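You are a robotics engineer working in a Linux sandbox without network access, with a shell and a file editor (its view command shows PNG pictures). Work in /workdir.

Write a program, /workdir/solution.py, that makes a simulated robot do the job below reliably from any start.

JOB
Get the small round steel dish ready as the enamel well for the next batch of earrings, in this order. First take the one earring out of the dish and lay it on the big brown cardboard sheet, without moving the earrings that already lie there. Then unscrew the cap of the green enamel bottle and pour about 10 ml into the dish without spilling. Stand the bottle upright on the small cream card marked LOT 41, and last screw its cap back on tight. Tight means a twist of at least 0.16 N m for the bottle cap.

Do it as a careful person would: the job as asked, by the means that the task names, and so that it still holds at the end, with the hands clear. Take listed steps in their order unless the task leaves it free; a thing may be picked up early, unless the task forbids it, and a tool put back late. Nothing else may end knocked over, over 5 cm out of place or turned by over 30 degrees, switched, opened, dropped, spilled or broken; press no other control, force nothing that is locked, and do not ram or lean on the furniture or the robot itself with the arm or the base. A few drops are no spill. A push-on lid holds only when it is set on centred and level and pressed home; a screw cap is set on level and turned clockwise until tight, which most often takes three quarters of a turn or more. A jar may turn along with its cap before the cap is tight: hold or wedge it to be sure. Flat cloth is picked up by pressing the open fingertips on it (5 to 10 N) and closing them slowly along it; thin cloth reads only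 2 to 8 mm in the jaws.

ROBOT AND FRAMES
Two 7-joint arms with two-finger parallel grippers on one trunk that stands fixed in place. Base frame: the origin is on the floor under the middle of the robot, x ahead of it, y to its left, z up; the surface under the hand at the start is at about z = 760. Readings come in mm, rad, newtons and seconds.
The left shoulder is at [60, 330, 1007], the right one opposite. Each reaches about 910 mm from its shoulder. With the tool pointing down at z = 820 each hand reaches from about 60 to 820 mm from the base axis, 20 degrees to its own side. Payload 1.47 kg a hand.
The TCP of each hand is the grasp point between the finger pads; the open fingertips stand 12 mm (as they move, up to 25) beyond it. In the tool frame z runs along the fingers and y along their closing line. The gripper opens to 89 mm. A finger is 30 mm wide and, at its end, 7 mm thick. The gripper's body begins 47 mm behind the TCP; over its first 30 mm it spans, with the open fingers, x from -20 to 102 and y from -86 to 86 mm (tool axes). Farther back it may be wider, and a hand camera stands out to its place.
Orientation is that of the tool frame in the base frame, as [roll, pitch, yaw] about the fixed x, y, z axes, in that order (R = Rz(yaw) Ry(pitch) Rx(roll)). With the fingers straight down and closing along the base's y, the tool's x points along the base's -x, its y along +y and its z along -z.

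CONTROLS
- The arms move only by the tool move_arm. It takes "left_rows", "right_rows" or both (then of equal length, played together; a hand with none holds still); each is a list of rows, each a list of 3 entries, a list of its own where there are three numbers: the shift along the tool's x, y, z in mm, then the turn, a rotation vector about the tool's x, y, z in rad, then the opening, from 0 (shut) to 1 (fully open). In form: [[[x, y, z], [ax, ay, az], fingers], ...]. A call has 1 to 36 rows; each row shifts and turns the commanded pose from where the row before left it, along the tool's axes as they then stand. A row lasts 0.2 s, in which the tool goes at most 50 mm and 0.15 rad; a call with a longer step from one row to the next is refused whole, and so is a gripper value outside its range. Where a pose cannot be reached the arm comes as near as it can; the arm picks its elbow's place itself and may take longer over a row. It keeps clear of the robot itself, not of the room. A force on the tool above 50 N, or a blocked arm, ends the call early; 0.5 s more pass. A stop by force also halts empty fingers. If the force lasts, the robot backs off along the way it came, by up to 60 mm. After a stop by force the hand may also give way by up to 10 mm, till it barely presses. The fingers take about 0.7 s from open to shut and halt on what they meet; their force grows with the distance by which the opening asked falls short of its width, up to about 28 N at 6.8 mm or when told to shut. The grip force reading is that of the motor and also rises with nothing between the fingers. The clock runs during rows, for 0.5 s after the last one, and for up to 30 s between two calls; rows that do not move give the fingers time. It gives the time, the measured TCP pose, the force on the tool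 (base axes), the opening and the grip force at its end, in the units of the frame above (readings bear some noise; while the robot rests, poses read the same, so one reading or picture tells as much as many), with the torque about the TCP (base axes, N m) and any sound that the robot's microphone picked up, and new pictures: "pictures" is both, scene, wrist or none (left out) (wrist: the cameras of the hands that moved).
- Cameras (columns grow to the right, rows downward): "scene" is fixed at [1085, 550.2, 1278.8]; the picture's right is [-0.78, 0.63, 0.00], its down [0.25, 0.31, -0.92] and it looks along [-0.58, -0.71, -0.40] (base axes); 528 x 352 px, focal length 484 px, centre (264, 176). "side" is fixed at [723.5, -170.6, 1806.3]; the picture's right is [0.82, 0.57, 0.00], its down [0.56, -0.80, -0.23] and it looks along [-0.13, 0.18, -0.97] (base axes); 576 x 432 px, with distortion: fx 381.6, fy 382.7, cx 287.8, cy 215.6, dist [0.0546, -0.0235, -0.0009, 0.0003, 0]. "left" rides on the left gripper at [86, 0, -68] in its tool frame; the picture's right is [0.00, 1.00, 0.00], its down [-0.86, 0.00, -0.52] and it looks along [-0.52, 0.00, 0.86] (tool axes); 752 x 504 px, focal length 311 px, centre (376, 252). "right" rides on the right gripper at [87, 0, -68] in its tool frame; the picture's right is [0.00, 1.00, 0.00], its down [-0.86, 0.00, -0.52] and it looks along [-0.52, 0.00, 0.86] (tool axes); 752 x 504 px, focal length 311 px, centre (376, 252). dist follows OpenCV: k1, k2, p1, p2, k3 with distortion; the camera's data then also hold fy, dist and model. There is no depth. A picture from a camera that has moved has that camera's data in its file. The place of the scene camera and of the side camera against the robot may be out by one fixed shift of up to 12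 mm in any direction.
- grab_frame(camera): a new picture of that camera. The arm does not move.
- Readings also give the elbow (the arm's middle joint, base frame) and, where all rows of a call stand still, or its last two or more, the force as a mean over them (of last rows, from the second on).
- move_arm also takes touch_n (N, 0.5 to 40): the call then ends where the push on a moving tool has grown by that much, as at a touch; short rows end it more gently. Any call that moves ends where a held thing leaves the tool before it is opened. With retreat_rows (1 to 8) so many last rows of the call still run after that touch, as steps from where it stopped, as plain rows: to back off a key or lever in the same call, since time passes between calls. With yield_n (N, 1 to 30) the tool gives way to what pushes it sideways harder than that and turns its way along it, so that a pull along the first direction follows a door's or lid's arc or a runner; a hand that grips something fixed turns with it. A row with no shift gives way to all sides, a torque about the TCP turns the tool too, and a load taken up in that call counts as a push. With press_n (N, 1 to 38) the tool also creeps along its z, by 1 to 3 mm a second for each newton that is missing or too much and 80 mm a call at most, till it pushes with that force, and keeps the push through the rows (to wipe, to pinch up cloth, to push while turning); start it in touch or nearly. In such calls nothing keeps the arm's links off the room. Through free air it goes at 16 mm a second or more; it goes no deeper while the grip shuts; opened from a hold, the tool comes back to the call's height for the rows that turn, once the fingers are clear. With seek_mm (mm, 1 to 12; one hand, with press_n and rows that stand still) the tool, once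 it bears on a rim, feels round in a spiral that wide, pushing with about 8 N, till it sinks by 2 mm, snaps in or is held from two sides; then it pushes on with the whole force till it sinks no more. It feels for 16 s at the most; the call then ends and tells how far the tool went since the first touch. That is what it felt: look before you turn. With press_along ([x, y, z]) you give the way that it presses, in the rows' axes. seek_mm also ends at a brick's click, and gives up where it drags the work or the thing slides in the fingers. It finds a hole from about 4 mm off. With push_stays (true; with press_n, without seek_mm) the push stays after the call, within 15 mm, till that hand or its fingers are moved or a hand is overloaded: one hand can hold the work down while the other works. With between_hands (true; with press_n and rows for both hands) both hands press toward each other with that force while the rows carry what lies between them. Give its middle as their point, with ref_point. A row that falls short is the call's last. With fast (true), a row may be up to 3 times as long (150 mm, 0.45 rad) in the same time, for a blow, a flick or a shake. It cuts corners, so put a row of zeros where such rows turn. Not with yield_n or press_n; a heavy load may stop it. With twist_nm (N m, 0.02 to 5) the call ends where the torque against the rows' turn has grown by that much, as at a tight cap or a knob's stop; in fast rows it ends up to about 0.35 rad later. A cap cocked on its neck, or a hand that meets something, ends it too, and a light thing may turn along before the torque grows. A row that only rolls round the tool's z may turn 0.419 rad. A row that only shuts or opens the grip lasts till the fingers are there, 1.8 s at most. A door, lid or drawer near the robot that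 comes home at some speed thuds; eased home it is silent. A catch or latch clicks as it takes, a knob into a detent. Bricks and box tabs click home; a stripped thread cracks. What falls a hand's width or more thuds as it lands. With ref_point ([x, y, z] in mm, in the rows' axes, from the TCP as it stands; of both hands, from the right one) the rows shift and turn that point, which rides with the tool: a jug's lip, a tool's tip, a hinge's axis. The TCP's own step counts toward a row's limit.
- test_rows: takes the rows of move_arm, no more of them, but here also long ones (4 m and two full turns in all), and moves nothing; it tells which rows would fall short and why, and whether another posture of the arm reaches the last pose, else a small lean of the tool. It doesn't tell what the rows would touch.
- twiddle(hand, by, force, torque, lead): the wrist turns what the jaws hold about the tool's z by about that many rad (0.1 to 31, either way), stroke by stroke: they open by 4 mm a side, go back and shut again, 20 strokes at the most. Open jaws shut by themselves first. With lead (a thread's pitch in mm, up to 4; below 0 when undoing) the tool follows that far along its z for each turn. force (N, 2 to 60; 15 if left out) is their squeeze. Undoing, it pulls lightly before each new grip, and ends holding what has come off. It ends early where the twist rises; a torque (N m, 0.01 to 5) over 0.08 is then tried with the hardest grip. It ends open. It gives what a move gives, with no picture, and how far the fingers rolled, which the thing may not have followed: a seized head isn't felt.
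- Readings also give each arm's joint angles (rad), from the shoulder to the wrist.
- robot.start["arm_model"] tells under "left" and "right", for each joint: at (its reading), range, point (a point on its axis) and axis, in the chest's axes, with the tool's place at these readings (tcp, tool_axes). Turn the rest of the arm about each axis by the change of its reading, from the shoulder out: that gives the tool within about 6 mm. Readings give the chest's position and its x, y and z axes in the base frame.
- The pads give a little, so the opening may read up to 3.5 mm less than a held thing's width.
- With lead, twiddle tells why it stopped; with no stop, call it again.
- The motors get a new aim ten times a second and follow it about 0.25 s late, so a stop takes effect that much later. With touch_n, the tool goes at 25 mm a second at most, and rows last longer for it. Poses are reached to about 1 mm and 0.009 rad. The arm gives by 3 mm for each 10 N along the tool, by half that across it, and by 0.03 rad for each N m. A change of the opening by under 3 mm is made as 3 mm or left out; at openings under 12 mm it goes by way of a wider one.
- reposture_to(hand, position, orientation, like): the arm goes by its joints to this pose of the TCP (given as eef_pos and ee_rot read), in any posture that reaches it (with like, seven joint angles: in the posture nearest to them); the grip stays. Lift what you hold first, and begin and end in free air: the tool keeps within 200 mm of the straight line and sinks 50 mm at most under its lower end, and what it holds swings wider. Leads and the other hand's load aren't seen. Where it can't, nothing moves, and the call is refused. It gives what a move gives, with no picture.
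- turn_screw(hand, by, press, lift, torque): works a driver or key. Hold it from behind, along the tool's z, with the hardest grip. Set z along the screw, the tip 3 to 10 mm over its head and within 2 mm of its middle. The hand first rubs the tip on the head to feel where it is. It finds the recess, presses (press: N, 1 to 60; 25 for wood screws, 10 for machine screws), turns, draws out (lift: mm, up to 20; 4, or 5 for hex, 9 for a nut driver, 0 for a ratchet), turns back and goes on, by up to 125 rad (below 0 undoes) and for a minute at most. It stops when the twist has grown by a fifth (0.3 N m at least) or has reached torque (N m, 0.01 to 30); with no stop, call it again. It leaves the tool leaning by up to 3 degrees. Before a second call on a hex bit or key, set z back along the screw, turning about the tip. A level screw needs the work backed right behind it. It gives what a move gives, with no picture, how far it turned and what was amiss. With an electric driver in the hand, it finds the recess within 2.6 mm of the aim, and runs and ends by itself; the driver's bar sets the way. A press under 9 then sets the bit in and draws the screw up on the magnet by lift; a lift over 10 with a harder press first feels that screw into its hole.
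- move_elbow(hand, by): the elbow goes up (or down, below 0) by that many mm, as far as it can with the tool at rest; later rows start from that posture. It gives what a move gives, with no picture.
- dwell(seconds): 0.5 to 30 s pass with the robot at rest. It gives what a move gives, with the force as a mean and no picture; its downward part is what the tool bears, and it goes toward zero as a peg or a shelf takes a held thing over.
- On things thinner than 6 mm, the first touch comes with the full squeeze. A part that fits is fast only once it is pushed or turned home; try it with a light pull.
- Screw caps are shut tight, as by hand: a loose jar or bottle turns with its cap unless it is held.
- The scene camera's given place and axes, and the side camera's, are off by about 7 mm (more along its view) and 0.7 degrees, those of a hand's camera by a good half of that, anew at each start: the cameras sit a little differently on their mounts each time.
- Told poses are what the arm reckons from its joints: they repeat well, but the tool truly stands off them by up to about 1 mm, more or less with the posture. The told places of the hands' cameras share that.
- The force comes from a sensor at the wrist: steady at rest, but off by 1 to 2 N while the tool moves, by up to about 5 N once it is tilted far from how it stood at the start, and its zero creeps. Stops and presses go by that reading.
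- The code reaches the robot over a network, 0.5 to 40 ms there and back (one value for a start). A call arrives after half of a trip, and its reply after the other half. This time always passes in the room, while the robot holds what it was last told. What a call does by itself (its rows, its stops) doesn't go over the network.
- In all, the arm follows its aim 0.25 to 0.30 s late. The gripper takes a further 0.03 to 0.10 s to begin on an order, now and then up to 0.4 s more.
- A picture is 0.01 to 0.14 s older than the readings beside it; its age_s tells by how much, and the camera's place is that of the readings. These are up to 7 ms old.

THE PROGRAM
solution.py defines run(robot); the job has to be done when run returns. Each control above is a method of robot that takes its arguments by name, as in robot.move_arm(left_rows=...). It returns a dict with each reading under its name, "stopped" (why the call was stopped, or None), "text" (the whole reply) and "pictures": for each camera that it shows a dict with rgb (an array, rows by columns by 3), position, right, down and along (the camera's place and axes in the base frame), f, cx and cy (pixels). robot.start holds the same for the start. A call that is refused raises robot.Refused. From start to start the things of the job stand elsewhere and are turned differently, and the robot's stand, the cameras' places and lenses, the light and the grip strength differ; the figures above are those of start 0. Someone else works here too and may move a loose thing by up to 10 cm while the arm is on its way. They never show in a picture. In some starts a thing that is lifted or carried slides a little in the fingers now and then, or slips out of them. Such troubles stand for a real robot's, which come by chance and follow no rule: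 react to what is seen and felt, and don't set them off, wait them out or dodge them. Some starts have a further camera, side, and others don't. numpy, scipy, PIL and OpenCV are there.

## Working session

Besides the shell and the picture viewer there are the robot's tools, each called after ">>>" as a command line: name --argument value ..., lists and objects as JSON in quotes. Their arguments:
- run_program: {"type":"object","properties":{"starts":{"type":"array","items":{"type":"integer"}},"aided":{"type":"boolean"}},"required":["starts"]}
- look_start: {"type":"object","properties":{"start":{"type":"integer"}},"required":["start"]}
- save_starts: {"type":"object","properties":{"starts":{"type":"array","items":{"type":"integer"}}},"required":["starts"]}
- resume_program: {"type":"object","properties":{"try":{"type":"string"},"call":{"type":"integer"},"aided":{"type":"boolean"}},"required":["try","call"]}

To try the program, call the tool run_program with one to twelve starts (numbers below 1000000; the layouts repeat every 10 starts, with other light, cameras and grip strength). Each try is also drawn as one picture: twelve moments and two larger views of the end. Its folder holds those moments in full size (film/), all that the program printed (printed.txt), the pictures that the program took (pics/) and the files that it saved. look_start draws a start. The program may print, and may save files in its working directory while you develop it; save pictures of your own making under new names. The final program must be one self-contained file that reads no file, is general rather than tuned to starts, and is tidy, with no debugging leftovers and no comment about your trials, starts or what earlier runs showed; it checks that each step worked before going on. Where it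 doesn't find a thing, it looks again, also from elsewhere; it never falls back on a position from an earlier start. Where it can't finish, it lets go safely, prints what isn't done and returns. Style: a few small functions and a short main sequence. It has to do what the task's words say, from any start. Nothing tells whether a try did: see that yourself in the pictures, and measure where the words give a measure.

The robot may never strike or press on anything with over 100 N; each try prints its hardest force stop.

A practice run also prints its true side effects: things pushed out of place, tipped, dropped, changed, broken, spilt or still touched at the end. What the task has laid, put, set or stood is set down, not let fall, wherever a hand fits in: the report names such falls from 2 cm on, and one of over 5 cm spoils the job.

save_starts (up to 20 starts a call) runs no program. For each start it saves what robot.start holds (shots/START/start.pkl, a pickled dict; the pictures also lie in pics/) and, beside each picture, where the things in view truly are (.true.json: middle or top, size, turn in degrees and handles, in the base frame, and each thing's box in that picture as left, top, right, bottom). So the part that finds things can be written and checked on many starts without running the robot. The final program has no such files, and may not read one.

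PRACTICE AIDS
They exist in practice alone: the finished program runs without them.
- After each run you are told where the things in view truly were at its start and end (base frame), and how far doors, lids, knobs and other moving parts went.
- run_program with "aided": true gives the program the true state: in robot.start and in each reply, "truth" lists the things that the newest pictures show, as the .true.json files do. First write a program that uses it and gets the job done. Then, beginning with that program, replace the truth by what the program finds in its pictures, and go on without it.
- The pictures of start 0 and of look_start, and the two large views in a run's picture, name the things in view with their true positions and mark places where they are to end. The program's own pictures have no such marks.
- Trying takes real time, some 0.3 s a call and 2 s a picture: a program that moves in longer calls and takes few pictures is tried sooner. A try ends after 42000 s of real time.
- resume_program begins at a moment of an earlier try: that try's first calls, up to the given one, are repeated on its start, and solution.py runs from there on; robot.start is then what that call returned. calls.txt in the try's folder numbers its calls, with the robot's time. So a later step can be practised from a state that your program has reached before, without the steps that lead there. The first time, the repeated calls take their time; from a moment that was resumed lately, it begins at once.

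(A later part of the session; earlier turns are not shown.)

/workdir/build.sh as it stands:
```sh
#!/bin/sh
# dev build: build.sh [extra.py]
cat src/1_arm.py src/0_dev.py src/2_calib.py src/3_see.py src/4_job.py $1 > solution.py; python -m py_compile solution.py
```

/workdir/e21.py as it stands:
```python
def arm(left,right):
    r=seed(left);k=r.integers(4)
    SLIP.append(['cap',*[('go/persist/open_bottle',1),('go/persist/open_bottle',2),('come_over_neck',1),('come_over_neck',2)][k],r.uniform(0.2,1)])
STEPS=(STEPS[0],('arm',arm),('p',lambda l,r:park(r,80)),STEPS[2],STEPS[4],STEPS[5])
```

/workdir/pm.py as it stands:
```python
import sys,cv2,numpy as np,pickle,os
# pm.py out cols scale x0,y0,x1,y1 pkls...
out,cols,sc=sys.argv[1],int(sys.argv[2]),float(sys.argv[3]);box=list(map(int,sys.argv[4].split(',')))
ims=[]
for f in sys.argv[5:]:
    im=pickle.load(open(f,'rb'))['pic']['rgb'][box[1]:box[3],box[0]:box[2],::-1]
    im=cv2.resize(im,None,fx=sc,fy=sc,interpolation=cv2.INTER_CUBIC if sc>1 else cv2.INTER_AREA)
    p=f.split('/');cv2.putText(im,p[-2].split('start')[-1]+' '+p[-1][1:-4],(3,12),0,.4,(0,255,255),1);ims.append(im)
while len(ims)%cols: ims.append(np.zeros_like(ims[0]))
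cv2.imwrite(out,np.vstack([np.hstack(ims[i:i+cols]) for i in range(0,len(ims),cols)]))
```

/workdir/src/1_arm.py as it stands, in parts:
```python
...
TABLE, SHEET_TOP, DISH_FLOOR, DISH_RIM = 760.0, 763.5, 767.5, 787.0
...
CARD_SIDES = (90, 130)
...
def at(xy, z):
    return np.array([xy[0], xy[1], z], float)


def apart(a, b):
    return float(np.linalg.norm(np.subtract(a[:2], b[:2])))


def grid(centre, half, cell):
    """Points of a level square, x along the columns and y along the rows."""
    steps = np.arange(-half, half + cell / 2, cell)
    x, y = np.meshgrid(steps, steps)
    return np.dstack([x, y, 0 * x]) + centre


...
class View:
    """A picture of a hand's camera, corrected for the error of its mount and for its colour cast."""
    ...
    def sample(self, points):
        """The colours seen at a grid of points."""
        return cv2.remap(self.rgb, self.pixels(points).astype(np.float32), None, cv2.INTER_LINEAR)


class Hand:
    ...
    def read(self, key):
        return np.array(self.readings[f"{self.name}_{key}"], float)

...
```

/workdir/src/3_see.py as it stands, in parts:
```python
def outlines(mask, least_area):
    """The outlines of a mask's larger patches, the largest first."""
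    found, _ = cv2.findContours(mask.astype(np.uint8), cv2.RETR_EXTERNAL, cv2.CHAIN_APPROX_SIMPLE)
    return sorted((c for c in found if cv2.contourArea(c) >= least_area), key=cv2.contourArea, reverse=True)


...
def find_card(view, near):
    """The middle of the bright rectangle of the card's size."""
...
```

>>> run_program --starts '[69,60,61,62,63,64]' --aided true

```text
start 69: the program ran to its end; ended at 133 s after 93 calls; force stops 0; side effects: none; picture: runs/034_start69/film.png
truly, at the start (base frame, mm): green earring middle [590.0, -10.0, 769.0], turned 90.0 degrees; cardboard sheet middle [758.0, -133.0, 762.0], turned 90.0 degrees; green enamel bottle middle [677.0, 252.0, 806.0], turned 153.0 degrees; steel dish middle [590.0, -10.0, 774.0], turned 90.0 degrees; lot card middle [511.0, 104.0, 760.0], turned 76.0 degrees; bottle cap middle [515.0, 380.0, 852.0], turned 90.0 degrees; bottle cap middle [570.0, 325.0, 852.0], turned 90.0 degrees; black enamel bottle middle [515.0, 380.0, 808.0], turned 90.0 degrees; yellow enamel bottle middle [570.0, 325.0, 808.0], turned 90.0 degrees; bottle cap middle [575.0, 435.0, 852.0], turned 90.0 degrees; bottle cap middle [510.0, 500.0, 864.0], turned -90.0 degrees; bottle cap middle [677.0, 252.0, 848.0], turned 153.0 degrees; spray button middle [684.0, 137.0, 861.0], slid to -0.0 (shut 0.0, open 5.0); white enamel bottle middle [575.0, 435.0, 808.0], turned 90.0 degrees; hardener bottle middle [510.0, 500.0, 814.0], turned -90.0 degrees; cigarette butt middle [575.0, -390.0, 767.0], turned -20.0 degrees
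truly, at the end (base frame, mm): green earring middle [590.0, -10.0, 769.0], turned 90.0 degrees; cardboard sheet middle [758.0, -133.0, 762.0], turned 90.0 degrees; green enamel bottle middle [510.0, 105.0, 807.0], turned 143.0 degrees; steel dish middle [590.0, -10.0, 774.0], turned 90.0 degrees; lot card middle [511.0, 104.0, 760.0], turned 76.0 degrees; bottle cap middle [510.0, 105.0, 849.0], turned 143.0 degrees; bottle cap middle [515.0, 380.0, 852.0], turned 90.0 degrees; spray button middle [684.0, 137.0, 861.0], slid to -0.0 (shut 0.0, open 5.0); thinner spray bottle middle [684.0, 137.0, 805.0], turned 30.0 degrees; red earring middle [712.0, 26.0, 772.0], turned -55.0 degrees; red earring middle [712.0, 27.0, 762.0], turned 94.0 degrees; red earring middle [717.0, 38.0, 765.0], turned 136.0 degrees; red earring middle [715.0, 25.0, 769.0], turned -87.0 degrees; red earring middle [712.0, 17.0, 768.0], turned -22.0 degrees; red earring middle [713.0, 16.0, 762.0], turned -101.0 degrees; bottle cap middle [570.0, 325.0, 852.0], turned 90.0 degrees
truly, parts that move: spray button slides from 0 (shut) to 5 (open) mm: -0 at the start, -0 to -0 on the way, -0 at the end
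Done.

start 60: the program ran to its end; ended at 132 s after 93 calls; force stops 0; side effects: none; picture: runs/034_start60/film.png
truly, at the start (base frame, mm): green earring middle [590.0, -60.0, 769.0], turned 90.0 degrees; cardboard sheet middle [758.0, -183.0, 762.0], turned 90.0 degrees; green enamel bottle middle [639.0, 145.0, 806.0], turned -72.0 degrees; steel dish middle [590.0, -60.0, 774.0], turned 90.0 degrees; lot card middle [480.0, 20.0, 760.0], turned 90.0 degrees; bottle cap middle [570.0, 275.0, 852.0], turned 90.0 degrees; bottle cap middle [515.0, 330.0, 852.0], turned 90.0 degrees; bottle cap middle [639.0, 145.0, 848.0], turned -72.0 degrees; yellow enamel bottle middle [570.0, 275.0, 808.0], turned 90.0 degrees; black enamel bottle middle [515.0, 330.0, 808.0], turned 90.0 degrees; spray button middle [685.0, 87.0, 861.0], slid to -0.0 (shut 0.0, open 5.0); bottle cap middle [575.0, 385.0, 852.0], turned 90.0 degrees; bottle cap middle [510.0, 450.0, 864.0], turned -90.0 degrees; thinner spray bottle middle [685.0, 87.0, 805.0], turned 30.0 degrees; white enamel bottle middle [575.0, 385.0, 808.0], turned 90.0 degrees; bottle cap middle [742.0, 125.0, 837.0], turned 90.0 degrees
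truly, at the end (base frame, mm): green earring middle [590.0, -60.0, 769.0], turned 90.0 degrees; cardboard sheet middle [758.0, -183.0, 762.0], turned 90.0 degrees; green enamel bottle middle [478.0, 18.0, 807.0], turned -71.0 degrees; steel dish middle [590.0, -60.0, 774.0], turned 90.0 degrees; lot card middle [480.0, 20.0, 760.0], turned 90.0 degrees; bottle cap middle [478.0, 18.0, 849.0], turned -71.0 degrees; bottle cap middle [515.0, 330.0, 852.0], turned 90.0 degrees; bottle cap middle [570.0, 275.0, 852.0], turned 90.0 degrees; black enamel bottle middle [515.0, 330.0, 808.0], turned 90.0 degrees; bottle cap middle [510.0, 450.0, 864.0], turned -90.0 degrees; red earring middle [713.0, -24.0, 772.0], turned -55.0 degrees; red earring middle [713.0, -34.0, 762.0], turned -101.0 degrees; thinner spray bottle middle [685.0, 87.0, 805.0], turned 30.0 degrees; spray button middle [685.0, 87.0, 861.0], slid to -0.0 (shut 0.0, open 5.0); red earring middle [712.0, -23.0, 762.0], turned 94.0 degrees; red earring middle [712.0, -33.0, 768.0], turned -22.0 degrees
truly, parts that move: spray button slides from 0 (shut) to 5 (open) mm: -0 at the start, -0 to -0 on the way, -0 at the end
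Done.

start 61: the program ran to its end; ended at 133 s after 93 calls; force stops 0; side effects: none; picture: runs/034_start61/film.png
truly, at the start (base frame, mm): green earring middle [640.0, -60.0, 769.0], turned 90.0 degrees; cardboard sheet middle [808.0, -183.0, 762.0], turned 90.0 degrees; green enamel bottle middle [718.0, 210.0, 806.0], turned 7.0 degrees; steel dish middle [640.0, -60.0, 774.0], turned 90.0 degrees; lot card middle [532.0, 69.0, 760.0], turned -114.0 degrees; bottle cap middle [565.0, 330.0, 852.0], turned 90.0 degrees; bottle cap middle [620.0, 275.0, 852.0], turned 90.0 degrees; black enamel bottle middle [565.0, 330.0, 808.0], turned 90.0 degrees; yellow enamel bottle middle [620.0, 275.0, 808.0], turned 90.0 degrees; bottle cap middle [560.0, 450.0, 864.0], turned -90.0 degrees; bottle cap middle [625.0, 385.0, 852.0], turned 90.0 degrees; bottle cap middle [718.0, 210.0, 848.0], turned 7.0 degrees; white enamel bottle middle [625.0, 385.0, 808.0], turned 90.0 degrees; hardener bottle middle [560.0, 450.0, 814.0], turned -90.0 degrees; spray button middle [735.0, 87.0, 861.0], slid to -0.0 (shut 0.0, open 5.0); thinner spray bottle middle [735.0, 87.0, 805.0], turned 30.0 degrees
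truly, at the end (base frame, mm): green earring middle [640.0, -60.0, 769.0], turned 90.0 degrees; cardboard sheet middle [808.0, -183.0, 762.0], turned 90.0 degrees; green enamel bottle middle [532.0, 74.0, 807.0], turned 6.0 degrees; steel dish middle [640.0, -60.0, 774.0], turned 90.0 degrees; lot card middle [532.0, 69.0, 760.0], turned -114.0 degrees; bottle cap middle [532.0, 74.0, 849.0], turned 6.0 degrees; thinner spray bottle middle [735.0, 87.0, 805.0], turned 30.0 degrees; spray button middle [735.0, 87.0, 861.0], slid to -0.0 (shut 0.0, open 5.0); bottle cap middle [565.0, 330.0, 852.0], turned 90.0 degrees; red earring middle [762.0, -23.0, 762.0], turned 94.0 degrees; red earring middle [767.0, -12.0, 765.0], turned 136.0 degrees; red earring middle [762.0, -33.0, 768.0], turned -22.0 degrees; red earring middle [776.0, -17.0, 770.0], turned -125.0 degrees; red earring middle [773.0, -12.0, 770.0], turned 30.0 degrees; red earring middle [773.0, -12.0, 762.0], turned -64.0 degrees; toothpick middle [771.0, 55.0, 761.0], turned 117.0 degrees
truly, parts that move: spray button slides from 0 (shut) to 5 (open) mm: -0 at the start, -0 to -0 on the way, -0 at the end
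Done.

start 62: the program ran to its end; ended at 128 s after 93 calls; force stops 0; side effects: none; picture: runs/034_start62/film.png
truly, at the start (base frame, mm): green earring middle [590.0, -61.0, 769.0], turned 90.0 degrees; cardboard sheet middle [758.0, -184.0, 762.0], turned 90.0 degrees; green enamel bottle middle [802.0, 65.0, 806.0], turned -55.0 degrees; steel dish middle [590.0, -60.0, 774.0], turned 90.0 degrees; lot card middle [483.0, -7.0, 760.0], turned 8.0 degrees; bottle cap middle [570.0, 275.0, 852.0], turned 90.0 degrees; bottle cap middle [515.0, 330.0, 852.0], turned 90.0 degrees; yellow enamel bottle middle [570.0, 275.0, 808.0], turned 90.0 degrees; black enamel bottle middle [515.0, 330.0, 808.0], turned 90.0 degrees; spray button middle [685.0, 86.0, 861.0], slid to -0.0 (shut 0.0, open 5.0); bottle cap middle [575.0, 385.0, 852.0], turned 90.0 degrees; bottle cap middle [510.0, 450.0, 864.0], turned -90.0 degrees; white enamel bottle middle [575.0, 385.0, 808.0], turned 90.0 degrees; thinner spray bottle middle [685.0, 86.0, 805.0], turned 30.0 degrees; bottle cap middle [742.0, 125.0, 837.0], turned 90.0 degrees; hardener bottle middle [510.0, 450.0, 814.0], turned -90.0 degrees
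truly, at the end (base frame, mm): green earring middle [590.0, -61.0, 769.0], turned 90.0 degrees; cardboard sheet middle [758.0, -184.0, 762.0], turned 90.0 degrees; green enamel bottle middle [481.0, -7.0, 807.0], turned -54.0 degrees; steel dish middle [590.0, -60.0, 774.0], turned 90.0 degrees; lot card middle [483.0, -7.0, 760.0], turned 8.0 degrees; bottle cap middle [481.0, -7.0, 849.0], turned -54.0 degrees; bottle cap middle [515.0, 330.0, 852.0], turned 90.0 degrees; bottle cap middle [570.0, 275.0, 852.0], turned 90.0 degrees; black enamel bottle middle [515.0, 330.0, 808.0], turned 90.0 degrees; bottle cap middle [510.0, 450.0, 864.0], turned -90.0 degrees; red earring middle [713.0, -25.0, 772.0], turned -55.0 degrees; red earring middle [713.0, -35.0, 762.0], turned -101.0 degrees; red earring middle [712.0, -34.0, 768.0], turned -22.0 degrees; red earring middle [715.0, -26.0, 769.0], turned -87.0 degrees; red earring middle [712.0, -23.0, 762.0], turned 94.0 degrees; bottle cap middle [575.0, 385.0, 852.0], turned 90.0 degrees
truly, parts that move: spray button slides from 0 (shut) to 5 (open) mm: -0 at the start, -0 to -0 on the way, -0 at the end
Done.

start 63: the program ran to its end; ended at 135 s after 93 calls; force stops 0; side effects: none; picture: runs/034_start63/film.png
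truly, at the start (base frame, mm): cardboard sheet middle [808.0, -233.0, 762.0], turned 90.0 degrees; green enamel bottle middle [875.0, 190.0, 806.0], turned -125.0 degrees; steel dish middle [640.0, -110.0, 774.0], turned 90.0 degrees; lot card middle [530.0, -30.0, 760.0], turned 90.0 degrees; bottle cap middle [565.0, 280.0, 852.0], turned 90.0 degrees; bottle cap middle [620.0, 225.0, 852.0], turned 90.0 degrees; black enamel bottle middle [565.0, 280.0, 808.0], turned 90.0 degrees; yellow enamel bottle middle [620.0, 225.0, 808.0], turned 90.0 degrees; bottle cap middle [560.0, 400.0, 864.0], turned -90.0 degrees; bottle cap middle [625.0, 335.0, 852.0], turned 90.0 degrees; hardener bottle middle [560.0, 400.0, 814.0], turned -90.0 degrees; white enamel bottle middle [625.0, 335.0, 808.0], turned 90.0 degrees; spray button middle [735.0, 37.0, 861.0], slid to -0.0 (shut 0.0, open 5.0)
truly, at the end (base frame, mm): green earring middle [640.0, -110.0, 769.0], turned 90.0 degrees; cardboard sheet middle [808.0, -233.0, 762.0], turned 90.0 degrees; green enamel bottle middle [530.0, -28.0, 807.0], turned -124.0 degrees; steel dish middle [640.0, -110.0, 774.0], turned 90.0 degrees; lot card middle [530.0, -30.0, 760.0], turned 90.0 degrees; bottle cap middle [530.0, -28.0, 849.0], turned -124.0 degrees; bottle cap middle [565.0, 280.0, 852.0], turned 90.0 degrees; bottle cap middle [560.0, 400.0, 864.0], turned -90.0 degrees; spray button middle [735.0, 37.0, 861.0], slid to -0.0 (shut 0.0, open 5.0); thinner spray bottle middle [735.0, 37.0, 805.0], turned 30.0 degrees; red earring middle [762.0, -73.0, 762.0], turned 94.0 degrees; red earring middle [767.0, -62.0, 765.0], turned 136.0 degrees; black enamel bottle middle [565.0, 280.0, 808.0], turned 90.0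 degrees; toothpick middle [771.0, 5.0, 761.0], turned 117.0 degrees; hardener bottle middle [560.0, 400.0, 814.0], turned -90.0 degrees; bottle cap middle [620.0, 225.0, 852.0], turned 90.0 degrees
truly, parts that move: spray button slides from 0 (shut) to 5 (open) mm: -0 at the start, -0 to -0 on the way, -0 at the end; blanks drawer slides from 0 (shut) to 85 (open) mm: -0 at the start, -0 to -0 on the way, -0 at the end
Done.

start 64: the program ran to its end; ended at 131 s after 93 calls; force stops 0; side effects: none; picture: runs/034_start64/film.png
truly, at the start (base frame, mm): cardboard sheet middle [758.0, -234.0, 762.0], turned 90.0 degrees; green enamel bottle middle [828.0, 103.0, 806.0], turned -35.0 degrees; steel dish middle [590.0, -110.0, 774.0], turned 90.0 degrees; lot card middle [471.0, 1.0, 760.0], turned 84.0 degrees; bottle cap middle [515.0, 280.0, 852.0], turned 90.0 degrees; bottle cap middle [570.0, 225.0, 852.0], turned 90.0 degrees; black enamel bottle middle [515.0, 280.0, 808.0], turned 90.0 degrees; bottle cap middle [510.0, 400.0, 864.0], turned -90.0 degrees; bottle cap middle [575.0, 335.0, 852.0], turned 90.0 degrees; yellow enamel bottle middle [570.0, 225.0, 808.0], turned 90.0 degrees; white enamel bottle middle [575.0, 335.0, 808.0], turned 90.0 degrees; hardener bottle middle [510.0, 400.0, 814.0], turned -90.0 degrees; spray button middle [685.0, 36.0, 861.0], slid to -0.0 (shut 0.0, open 5.0)
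truly, at the end (base frame, mm): green earring middle [590.0, -111.0, 769.0], turned 90.0 degrees; cardboard sheet middle [758.0, -234.0, 762.0], turned 90.0 degrees; green enamel bottle middle [470.0, 0.0, 807.0], turned -34.0 degrees; steel dish middle [590.0, -110.0, 774.0], turned 90.0 degrees; lot card middle [471.0, 1.0, 760.0], turned 84.0 degrees; bottle cap middle [470.0, 0.0, 849.0], turned -34.0 degrees; bottle cap middle [515.0, 280.0, 852.0], turned 90.0 degrees; bottle cap middle [510.0, 400.0, 864.0], turned -90.0 degrees; black enamel bottle middle [515.0, 280.0, 808.0], turned 90.0 degrees; bottle cap middle [575.0, 335.0, 852.0], turned 90.0 degrees; bottle cap middle [570.0, 225.0, 852.0], turned 90.0 degrees; thinner spray bottle middle [685.0, 36.0, 805.0], turned 30.0 degrees; spray button middle [685.0, 36.0, 861.0], slid to -0.0 (shut 0.0, open 5.0); hardener bottle middle [510.0, 400.0, 814.0], turned -90.0 degrees; red earring middle [713.0, -75.0, 772.0], turned -55.0 degrees; red earring middle [712.0, -73.0, 762.0], turned 94.0 degrees
truly, parts that move: spray button slides from 0 (shut) to 5 (open) mm: -0 at the start, -0 to -0 on the way, -0 at the end; blanks drawer slides from 0 (shut) to 85 (open) mm: -0 at the start, -0 to -0 on the way, -0 at the end
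Done.
```

```bash
cd /workdir; for s in 69 60 61 62 63 64; do echo == $s; grep -E "TROUBLE|SHORT" runs/034_start$s/log.txt | cut -c1-200; grep -c "pic " runs/034_start$s/log.txt; grep -E "card \[" runs/034_start$s/log.txt | tail -2; done; grep -n "pic \|card" runs/033_start66/log.txt | tail -14 | cut -c1-150
```

```text
== 69
19
      card [510.5 105.1 760. ] [ 89. 129.] 210
      card [510.7 104.8 760. ] [ 90. 130.] 200
== 60
19
      card [479.   20.5 760. ] [ 87. 126.] 200
      card [479.2  21.5 760. ] [129.  89.] 140
== 61
19
      card [531.5  70.4 760. ] [ 90. 130.] 200
      card [532.4  71.4 760. ] [ 91. 131.] 180
== 62
19
      card [482.1  -7.7 760. ] [ 89. 129.] 160
      card [482.8  -7.  760. ] [ 90. 130.] 130
== 63
19
      card [529.5 -29.  760. ] [ 90. 130.] 190
      card [529.5 -28.  760. ] [ 90. 130.] 180
== 64
19
      card [470.8   1.2 760. ] [ 89. 129.] 170
      card [470.7   1.5 760. ] [ 90. 130.] 140
65:    pic 13 hand_over_bottle-hold_bottle 
68:    pic 14 hand_over_bottle-hold_bottle 
84:    pic 15 poses-locate 
97:  110.8 r set_on_card/locate go [461.0, -252.0, 958.0, 80.0, 55.0] err [0.5, 0.0, -0.6] 0.4 gap 70>70.0 F [2.0, -0.6, -0.5] Mz 0.25 E [160.0, -311.
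99:    pic 16 set_on_card-locate 
100:  112.4 r set_on_card/locate go [447.0, -330.0, 1061.0, 80.0, 55.0] err [0.1, 0.0, 0.5] 0.2 gap 70>70.0 F [2.1, -0.9, -0.3] Mz 0.27 E [73.0, -372.
101:    pic 17 set_on_card-locate 
102:      card [ 488.5 -101.   760. ] [132.  91.] 140
106:    pic 18 hold_bottle-locate 
108:  118.0 r set_on_card/hold_bottle go [475.0, -175.0, 760.0, 80.0, 84.0] err [-0.1, -0.5, 0.0] 0.3 gap 70>70.0 F [3.1, -0.9, -0.8] Mz 0.48 E [278.0
109:    pic 19 set_on_card-hold_bottle 
111:  119.2 r set_on_card/hold_bottle go [483.0, -130.0, 760.0, 80.0, 84.0] err [0.1, 0.0, -0.3] 0.5 gap 70>70.3 F [3.0, -1.1, -0.5] Mz 0.47 E [268.0,
112:    pic 20 set_on_card-hold_bottle 
114:  120.6 r set_on_card/hold_bottle go [489.0, -101.0, 760.0, 80.0, 84.0] err [0.3, -0.0, 0.6] 0.3 gap 70>70.0 F [3.0, -1.2, -0.9] Mz 0.46 E [265.0,
```

```bash
cd /workdir; python pm.py v/m.png 2 1 0,0,752,504 runs/033_start66/k016* runs/033_start66/k017*; cat dev.py e21.py > v/x.py; ./build.sh v/x.py
```

```text
(no output)
```

View /workdir/v/m.png

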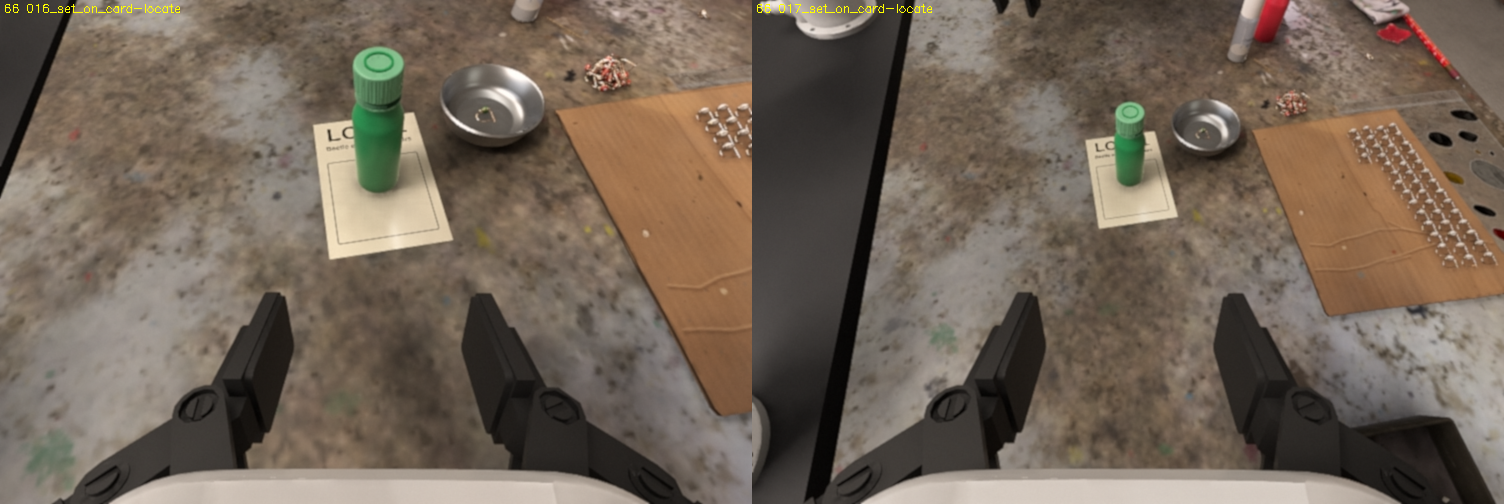

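```bash
cd /workdir; cat off.py; cat > v/card.py <<'E'
import glob,pickle,sys,numpy as np,cv2
src=''.join(open(f'/workdir/src/{n}.py').read() for n in('1_arm','2_calib','3_see'))
def note(*a): pass
exec(src)
def card2(view,near,close=5,share=0.5):
    points = grid(at(near, TABLE), 280, 1.0)
    grey = view.sample(points).mean(2)
    grey = cv2.morphologyEx(cv2.morphologyEx(grey,cv2.MORPH_CLOSE,np.ones((close,close))), cv2.MORPH_OPEN, np.ones((3, 3)))
    for level in range(230, 80, -10):
        for outline in outlines(grey>level, share * np.prod(CARD_SIDES)):
            middle, sides, _ = cv2.minAreaRect(outline)
            if np.abs(np.sort(sides) - CARD_SIDES).max() < 7:
                return points[0, 0] + at(middle, 0)
fs=sorted(glob.glob('/workdir/runs/0[123]*/k*set_on_card-locate*')+glob.glob('/workdir/runs/03*/k*open_bottle-locate*')+glob.glob('/workdir/runs/0[23]*/k*survey*')[::5])
import collections
st=collections.defaultdict(list)
for f in fs:
    k=pickle.load(open(f,'rb'));t=[x for x in k['truth'] or [] if x['name']=='lot card']
    if not t or not k['mount'].any(): continue
    v=View(k['pic'],k['mount'],k['tint']);c=np.array(t[0]['centre'])
    r=[find_card(v,c),card2(v,c,1,0.5),card2(v,c,5,0.5),card2(v,c,5,0.6),card2(v,c,3,0.5)]
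    e=[np.nan if x is None else apart(x,c) for x in r];st[f.split('_',2)[-1][-22:]].append(e)
    if np.isnan(e).any() and not np.isnan(e).all() or np.nanmax(e+[0])>4: print(f[14:],np.round(e,1))
for k,e in st.items(): print(k,len(e),np.isnan(e).sum(0),np.nanmax(e,0).round(1))
E
python v/card.py 2>&1 | tail -30
```

```text
import glob,pickle
for f in sorted(glob.glob('src/[1-8]*.py')): exec(open(f).read())
note=print
np.set_printoptions(precision=2,suppress=True,linewidth=200)
def K(run,tag): return [pickle.load(open(f,'rb')) for f in sorted(glob.glob(f'runs/{run}/k*_{tag}.pkl'))]
def T(k,name):
    c=[x for x in k['truth'] or [] if x['name']==name];return c[0] if c else None
033_start66/k016_set_on_card-locate.pkl [nan 0.7 0.5 nan 0.5]
set_on_card-locate.pkl 30 [1 0 0 1 0] [3.1 3.1 3.1 3.2 3.1]
open_bottle-locate.pkl 20 [0 0 0 0 0] [3.7 3.7 2.3 2.3 2.3]
```

>>> run_program --starts '[60,64,66,67]' --aided true

```text
start 60: the program ran to its end; ended at 220 s after 146 calls; force stops 0; side effects: none; picture: runs/035_start60/film.png
truly, at the start (base frame, mm): green earring middle [590.0, -60.0, 769.0], turned 90.0 degrees; cardboard sheet middle [758.0, -183.0, 762.0], turned 90.0 degrees; green enamel bottle middle [639.0, 145.0, 806.0], turned -72.0 degrees; steel dish middle [590.0, -60.0, 774.0], turned 90.0 degrees; lot card middle [480.0, 20.0, 760.0], turned 90.0 degrees; bottle cap middle [570.0, 275.0, 852.0], turned 90.0 degrees; bottle cap middle [515.0, 330.0, 852.0], turned 90.0 degrees; bottle cap middle [639.0, 145.0, 848.0], turned -72.0 degrees; yellow enamel bottle middle [570.0, 275.0, 808.0], turned 90.0 degrees; black enamel bottle middle [515.0, 330.0, 808.0], turned 90.0 degrees; spray button middle [685.0, 87.0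, 861.0], slid to -0.0 (shut 0.0, open 5.0); bottle cap middle [575.0, 385.0, 852.0], turned 90.0 degrees; bottle cap middle [510.0, 450.0, 864.0], turned -90.0 degrees; thinner spray bottle middle [685.0, 87.0, 805.0], turned 30.0 degrees; white enamel bottle middle [575.0, 385.0, 808.0], turned 90.0 degrees; bottle cap middle [742.0, 125.0, 837.0], turned 90.0 degrees
truly, at the end (base frame, mm): green earring middle [590.0, -60.0, 769.0], turned 90.0 degrees; cardboard sheet middle [758.0, -183.0, 762.0], turned 90.0 degrees; green enamel bottle middle [477.0, 18.0, 807.0], turned -72.0 degrees; steel dish middle [590.0, -60.0, 774.0], turned 90.0 degrees; lot card middle [480.0, 20.0, 760.0], turned 90.0 degrees; bottle cap middle [477.0, 18.0, 849.0], turned -84.0 degrees; bottle cap middle [515.0, 330.0, 852.0], turned 90.0 degrees; bottle cap middle [570.0, 275.0, 852.0], turned 90.0 degrees; black enamel bottle middle [515.0, 330.0, 808.0], turned 90.0 degrees; bottle cap middle [575.0, 385.0, 852.0], turned 90.0 degrees; yellow enamel bottle middle [570.0, 275.0, 808.0], turned 90.0 degrees; hardener bottle middle [510.0, 450.0, 814.0], turned -90.0 degrees; white enamel bottle middle [575.0, 385.0, 808.0], turned 90.0 degrees; red earring middle [713.0, -24.0, 772.0], turned -55.0 degrees; red earring middle [712.0, -33.0, 768.0], turned -22.0 degrees; red earring middle [713.0, -34.0, 762.0], turned -101.0 degrees
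truly, parts that move: spray button slides from 0 (shut) to 5 (open) mm: -0 at the start, -0 to -0 on the way, -0 at the end
Done.

start 64: the program ran to its end; ended at 222 s after 146 calls; force stops 0; side effects: none; picture: runs/035_start64/film.png
truly, at the start (base frame, mm): cardboard sheet middle [758.0, -234.0, 762.0], turned 90.0 degrees; green enamel bottle middle [828.0, 103.0, 806.0], turned -35.0 degrees; steel dish middle [590.0, -110.0, 774.0], turned 90.0 degrees; lot card middle [471.0, 1.0, 760.0], turned 84.0 degrees; bottle cap middle [515.0, 280.0, 852.0], turned 90.0 degrees; bottle cap middle [570.0, 225.0, 852.0], turned 90.0 degrees; black enamel bottle middle [515.0, 280.0, 808.0], turned 90.0 degrees; bottle cap middle [510.0, 400.0, 864.0], turned -90.0 degrees; bottle cap middle [575.0, 335.0, 852.0], turned 90.0 degrees; yellow enamel bottle middle [570.0, 225.0, 808.0], turned 90.0 degrees; white enamel bottle middle [575.0, 335.0, 808.0], turned 90.0 degrees; hardener bottle middle [510.0, 400.0, 814.0], turned -90.0 degrees; spray button middle [685.0, 36.0, 861.0], slid to -0.0 (shut 0.0, open 5.0)
truly, at the end (base frame, mm): green earring middle [590.0, -111.0, 769.0], turned 90.0 degrees; cardboard sheet middle [758.0, -234.0, 762.0], turned 90.0 degrees; green enamel bottle middle [469.0, -1.0, 807.0], turned -38.0 degrees; steel dish middle [590.0, -110.0, 774.0], turned 90.0 degrees; lot card middle [471.0, 1.0, 760.0], turned 84.0 degrees; bottle cap middle [469.0, -1.0, 849.0], turned -46.0 degrees; bottle cap middle [515.0, 280.0, 852.0], turned 90.0 degrees; bottle cap middle [510.0, 400.0, 864.0], turned -90.0 degrees; black enamel bottle middle [515.0, 280.0, 808.0], turned 90.0 degrees; bottle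 cap middle [575.0, 335.0, 852.0], turned 90.0 degrees; bottle cap middle [570.0, 225.0, 852.0], turned 90.0 degrees; hardener bottle middle [510.0, 400.0, 814.0], turned -90.0 degrees; white enamel bottle middle [575.0, 335.0, 808.0], turned 90.0 degrees; yellow enamel bottle middle [570.0, 225.0, 808.0], turned 90.0 degrees; wooden stirrer middle [515.0, 497.0, 828.0], turned 90.0 degrees; spray button middle [685.0, 36.0, 861.0], slid to -0.0 (shut 0.0, open 5.0)
truly, parts that move: spray button slides from 0 (shut) to 5 (open) mm: -0 at the start, -0 to -0 on the way, -0 at the end; blanks drawer slides from 0 (shut) to 85 (open) mm: -0 at the start, -0 to -0 on the way, -0 at the end
Done.

start 66: the program ran to its end; ended at 400 s after 311 calls; force stops 0; side effects: enamel green/cap tipped; enamel green/cap on the floor; picture: runs/035_start66/film.png
truly, at the start (base frame, mm): green earring middle [590.0, -61.0, 769.0], turned 90.0 degrees; cardboard sheet middle [758.0, -184.0, 762.0], turned 90.0 degrees; green enamel bottle middle [818.0, 239.0, 806.0], turned -128.0 degrees; steel dish middle [590.0, -60.0, 774.0], turned 90.0 degrees; lot card middle [488.0, -102.0, 760.0], turned 0.0 degrees; bottle cap middle [515.0, 330.0, 852.0], turned 90.0 degrees; bottle cap middle [570.0, 275.0, 852.0], turned 90.0 degrees; spray button middle [685.0, 86.0, 861.0], slid to -0.0 (shut 0.0, open 5.0); black enamel bottle middle [515.0, 330.0, 808.0], turned 90.0 degrees; yellow enamel bottle middle [570.0, 275.0, 808.0], turned 90.0 degrees; bottle cap middle [575.0, 385.0, 852.0], turned 90.0 degrees; bottle cap middle [510.0, 450.0, 864.0], turned -90.0 degrees; thinner spray bottle middle [685.0, 86.0, 805.0], turned 30.0 degrees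; white enamel bottle middle [575.0, 385.0, 808.0], turned 90.0 degrees; hardener bottle middle [510.0, 450.0, 814.0], turned -90.0 degrees; cigarette butt middle [575.0, -441.0, 767.0], turned -20.0 degrees
truly, at the end (base frame, mm): green earring middle [590.0, -61.0, 769.0], turned 90.0 degrees; cardboard sheet middle [758.0, -184.0, 762.0], turned 90.0 degrees; green enamel bottle middle [376.0, 159.0, 806.0], turned 26.0 degrees; steel dish middle [590.0, -60.0, 774.0], turned 90.0 degrees; lot card middle [488.0, -102.0, 760.0], turned 0.0 degrees; bottle cap middle [515.0, 330.0, 852.0], turned 90.0 degrees; bottle cap middle [570.0, 275.0, 852.0], turned 90.0 degrees; black enamel bottle middle [515.0, 330.0, 808.0], turned 90.0 degrees; yellow enamel bottle middle [570.0, 275.0, 808.0], turned 90.0 degrees; cigarette butt middle [575.0, -441.0, 767.0], turned -20.0 degrees; black ashtray middle [621.0, -453.0, 774.0], turned 89.0 degrees; twisted foil scrap middle [624.0, -463.0, 768.0], turned 90.0 degrees; black-dotted earring middle [801.0, -244.0, 766.0], turned 90.0 degrees; cigarette butt middle [667.0, -465.0, 767.0], turned 36.0 degrees; black-dotted earring middle [801.0, -230.0, 766.0], turned 86.0 degrees; black-dotted earring middle [801.0, -216.0, 766.0], turned 91.0 degrees
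truly, parts that move: spray button slides from 0 (shut) to 5 (open) mm: -0 at the start, -0 to -0 on the way, -0 at the end
Not done: screw the cap on tight (stopped in row 2 (right hand): the arm was blocked (hand on something outside); the commanded pose is now the measured one).

start 67: the program ran to its end; ended at 299 s after 174 calls; force stops 0; side effects: none; picture: runs/035_start67/film.png
truly, at the start (base frame, mm): cardboard sheet middle [808.0, -184.0, 762.0], turned 90.0 degrees; green enamel bottle middle [542.0, 141.0, 806.0], turned -92.0 degrees; steel dish middle [640.0, -60.0, 774.0], turned 90.0 degrees; lot card middle [542.0, 58.0, 760.0], turned -104.0 degrees; bottle cap middle [542.0, 141.0, 848.0], turned -92.0 degrees; bottle cap middle [565.0, 330.0, 852.0], turned 90.0 degrees; bottle cap middle [620.0, 275.0, 852.0], turned 90.0 degrees; black enamel bottle middle [565.0, 330.0, 808.0], turned 90.0 degrees; yellow enamel bottle middle [620.0, 275.0, 808.0], turned 90.0 degrees; bottle cap middle [625.0, 385.0, 852.0], turned 90.0 degrees; bottle cap middle [560.0, 450.0, 864.0], turned -90.0 degrees; spray button middle [735.0, 86.0, 861.0], slid to -0.0 (shut 0.0, open 5.0); white enamel bottle middle [625.0, 385.0, 808.0], turned 90.0 degrees; hardener bottle middle [560.0, 450.0, 814.0], turned -90.0 degrees; thinner spray bottle middle [735.0, 86.0, 805.0], turned 30.0 degrees; bottle cap middle [792.0, 125.0, 837.0], turned 90.0 degrees
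truly, at the end (base frame, mm): green earring middle [640.0, -61.0, 769.0], turned 90.0 degrees; cardboard sheet middle [808.0, -184.0, 762.0], turned 90.0 degrees; green enamel bottle middle [543.0, 54.0, 807.0], turned -86.0 degrees; steel dish middle [640.0, -60.0, 774.0], turned 90.0 degrees; lot card middle [542.0, 58.0, 760.0], turned -104.0 degrees; bottle cap middle [543.0, 54.0, 849.0], turned -150.0 degrees; bottle cap middle [565.0, 330.0, 852.0], turned 90.0 degrees; black enamel bottle middle [565.0, 330.0, 808.0], turned 90.0 degrees; bottle cap middle [560.0, 450.0, 864.0], turned -90.0 degrees; bottle cap middle [620.0, 275.0, 852.0], turned 90.0 degrees; spray button middle [735.0, 86.0, 861.0], slid to -0.0 (shut 0.0, open 5.0); red earring middle [763.0, -25.0, 772.0], turned -55.0 degrees; red earring middle [762.0, -34.0, 768.0], turned -22.0 degrees; red earring middle [763.0, -35.0, 762.0], turned -101.0 degrees; red earring middle [765.0, -26.0, 769.0], turned -87.0 degrees; red earring middle [762.0, -23.0, 762.0], turned 94.0 degrees
truly, parts that move: spray button slides from 0 (shut) to 5 (open) mm: -0 at the start, -0 to -0 on the way, -0 at the end
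Done.
```

```bash
cd /workdir; for s in 60 64 66 67; do echo == $s; cat runs/035_start$s/res.txt; grep -E "TROUBLE|SHORT|turned|INJECT" runs/035_start$s/log.txt | cut -c1-150 | head -40; done
```

```text
== 60
slip cap ['go', 'rise', 'come_over_neck', 'seat_cap'] [382. 171. 862.]
!! INJECTED SLIP cap
!! TROUBLE seat_cap injected slip
   turned 76.08994115359246 twist -0.03
   turned 152.1809794398257 twist -0.02
   turned 228.21410441623925 twist -0.01
   turned 264.99962042619137 twist 0.25
== 64
slip cap ['go', 'rise', 'come_over_neck', 'seat_cap'] [380. 171. 862.]
!! INJECTED SLIP cap
!! TROUBLE seat_cap injected slip
   turned 76.09187438312819 twist -0.02
   turned 152.06906596273376 twist -0.019999999999999997
   turned 227.98848003963894 twist -0.02
   turned 264.3146111832736 twist 0.28
== 66
slip cap ['go', 'persist', 'open_bottle', 'run'] [435.  25. 893.]
!! INJECTED SLIP cap
!! TROUBLE go injected slip
  184.0 r hold_bottle/locate go [231.0, -237.0, 1085.0, 55.0, 65.0] SHORT err [52.3, -26.7, -7.1] 6.5 gap 70>69.6 F [3.0, -0.9, -1.2] Mz 0.42 E [119.0
!! TROUBLE hold_bottle the bottle is not to be seen
  199.2 r hold_bottle/locate go [231.0, -237.0, 1085.0, 55.0, 65.0] SHORT err [55.2, -28.2, -8.4] 6.8 gap 70>69.6 F [2.5, -0.8, -0.5] Mz 0.35 E [90.0,
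!! TROUBLE hold_bottle the bottle is not to be seen
  214.3 r hold_bottle/locate go [231.0, -237.0, 1085.0, 55.0, 65.0] SHORT err [56.9, -29.0, -8.2] 6.9 gap 70>69.6 F [2.6, -0.5, -0.6] Mz 0.34 E [81.0,
!! TROUBLE hold_bottle the bottle is not to be seen
!! TROUBLE seat_cap the bottle is not to be seen
  230.2 r hold_bottle/locate go [231.0, -237.0, 1085.0, 55.0, 65.0] SHORT err [55.5, -28.8, -7.6] 6.9 gap 70>69.6 F [3.0, -0.3, -0.6] Mz 0.38 E [72.0,
!! TROUBLE hold_bottle the bottle is not to be seen
  245.3 r hold_bottle/locate go [231.0, -237.0, 1085.0, 55.0, 65.0] SHORT err [57.2, -28.6, -7.2] 6.7 gap 70>69.6 F [2.6, -0.5, -0.3] Mz 0.35 E [62.0,
!! TROUBLE hold_bottle the bottle is not to be seen
  260.3 r hold_bottle/locate go [231.0, -237.0, 1085.0, 55.0, 65.0] SHORT err [56.2, -28.9, -6.9] 7.1 gap 70>69.6 F [2.8, -0.7, -1.2] Mz 0.38 E [51.0,
!! TROUBLE hold_bottle the bottle is not to be seen
!! TROUBLE seat_cap the bottle is not to be seen
  276.2 r hold_bottle/locate go [231.0, -237.0, 1085.0, 55.0, 65.0] SHORT err [57.4, -29.6, -6.5] 7.3 gap 70>69.6 F [2.6, -0.7, -0.5] Mz 0.36 E [39.0,
!! TROUBLE hold_bottle the bottle is not to be seen
  292.6 r hold_bottle/locate go [231.0, -237.0, 1085.0, 55.0, 65.0] SHORT err [50.6, -25.5, -6.1] 6.7 gap 70>69.6 F [2.8, -0.3, -0.7] Mz 0.35 E [152.0
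!! TROUBLE hold_bottle the bottle is not to be seen
  307.6 r hold_bottle/locate go [231.0, -237.0, 1085.0, 55.0, 65.0] SHORT err [53.1, -27.9, -6.4] 6.6 gap 70>69.6 F [2.6, -0.1, -0.7] Mz 0.32 E [96.0,
!! TROUBLE hold_bottle the bottle is not to be seen
!! TROUBLE seat_cap the bottle is not to be seen
  323.6 r hold_bottle/locate go [231.0, -237.0, 1085.0, 55.0, 65.0] SHORT err [56.5, -27.9, -8.0] 6.9 gap 70>69.6 F [2.6, -0.4, -0.8] Mz 0.35 E [85.0,
!! TROUBLE hold_bottle the bottle is not to be seen
  340.3 r hold_bottle/locate go [231.0, -237.0, 1085.0, 55.0, 65.0] SHORT err [55.1, -27.7, -7.2] 6.9 gap 70>69.6 F [3.0, -0.9, -0.4] Mz 0.43 E [75.0,
!! TROUBLE hold_bottle the bottle is not to be seen
  355.6 r hold_bottle/locate go [231.0, -237.0, 1085.0, 55.0, 65.0] SHORT err [56.7, -28.5, -7.9] 7.0 gap 70>69.6 F [2.8, -0.8, -0.7] Mz 0.41 E [66.0,
!! TROUBLE hold_bottle the bottle is not to be seen
!! TROUBLE seat_cap the bottle is not to be seen
  373.3 r hold_bottle/locate go [231.0, -237.0, 1085.0, 55.0, 65.0] SHORT err [45.4, -23.5, -5.8] 6.0 gap 70>69.6 F [2.5, -0.7, -0.8] Mz 0.35 E [223.0
!! TROUBLE hold_bottle stopped in row 2 (right hand): the arm was blocked; the commanded pose is now the measured one
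!! TROUBLE hold_bottle stopped in row 2 (right hand): the arm was blocked (hand on something outside); the commanded pose is now the measured one
!! TROUBLE hold_bottle stopped in row 2 (right hand): the arm was blocked (hand on something outside); the commanded pose is now the measured one
!! TROUBLE seat_cap stopped in row 2 (right hand): the arm was blocked (hand on something outside); the commanded pose is now the measured one
  390.8 l set_down/touch_down go [380.0, 170.0, 780.0, 430.0, 0.0] SHORT err [-0.3, 0.6, 56.1] 0.1 gap 0>32.0 F [0.0, 0.0, -0.3] Mz 0.01 E [84.0, 356.
== 67
slip cap ['go', 'rise', 'come_over_neck', 'seat_cap'] [380. 170. 825.]
!! INJECTED SLIP cap
!! TROUBLE seat_cap injected slip
  218.5 l set_down/touch_down go [357.0, -151.0, 762.0, 305.0, 70.0] SHORT err [-0.8, 0.3, 21.7] 0.1 gap 0>26.4 F [0.5, 0.4, -0.2] Mz -0.09 E [162.0, 
   turned 75.80279800266982 twist -0.020000000000000004
   turned 151.7765899493911 twist -0.02
   turned 228.09514973214897 twist -0.02
   turned 265.3949313797478 twist 0.28
```

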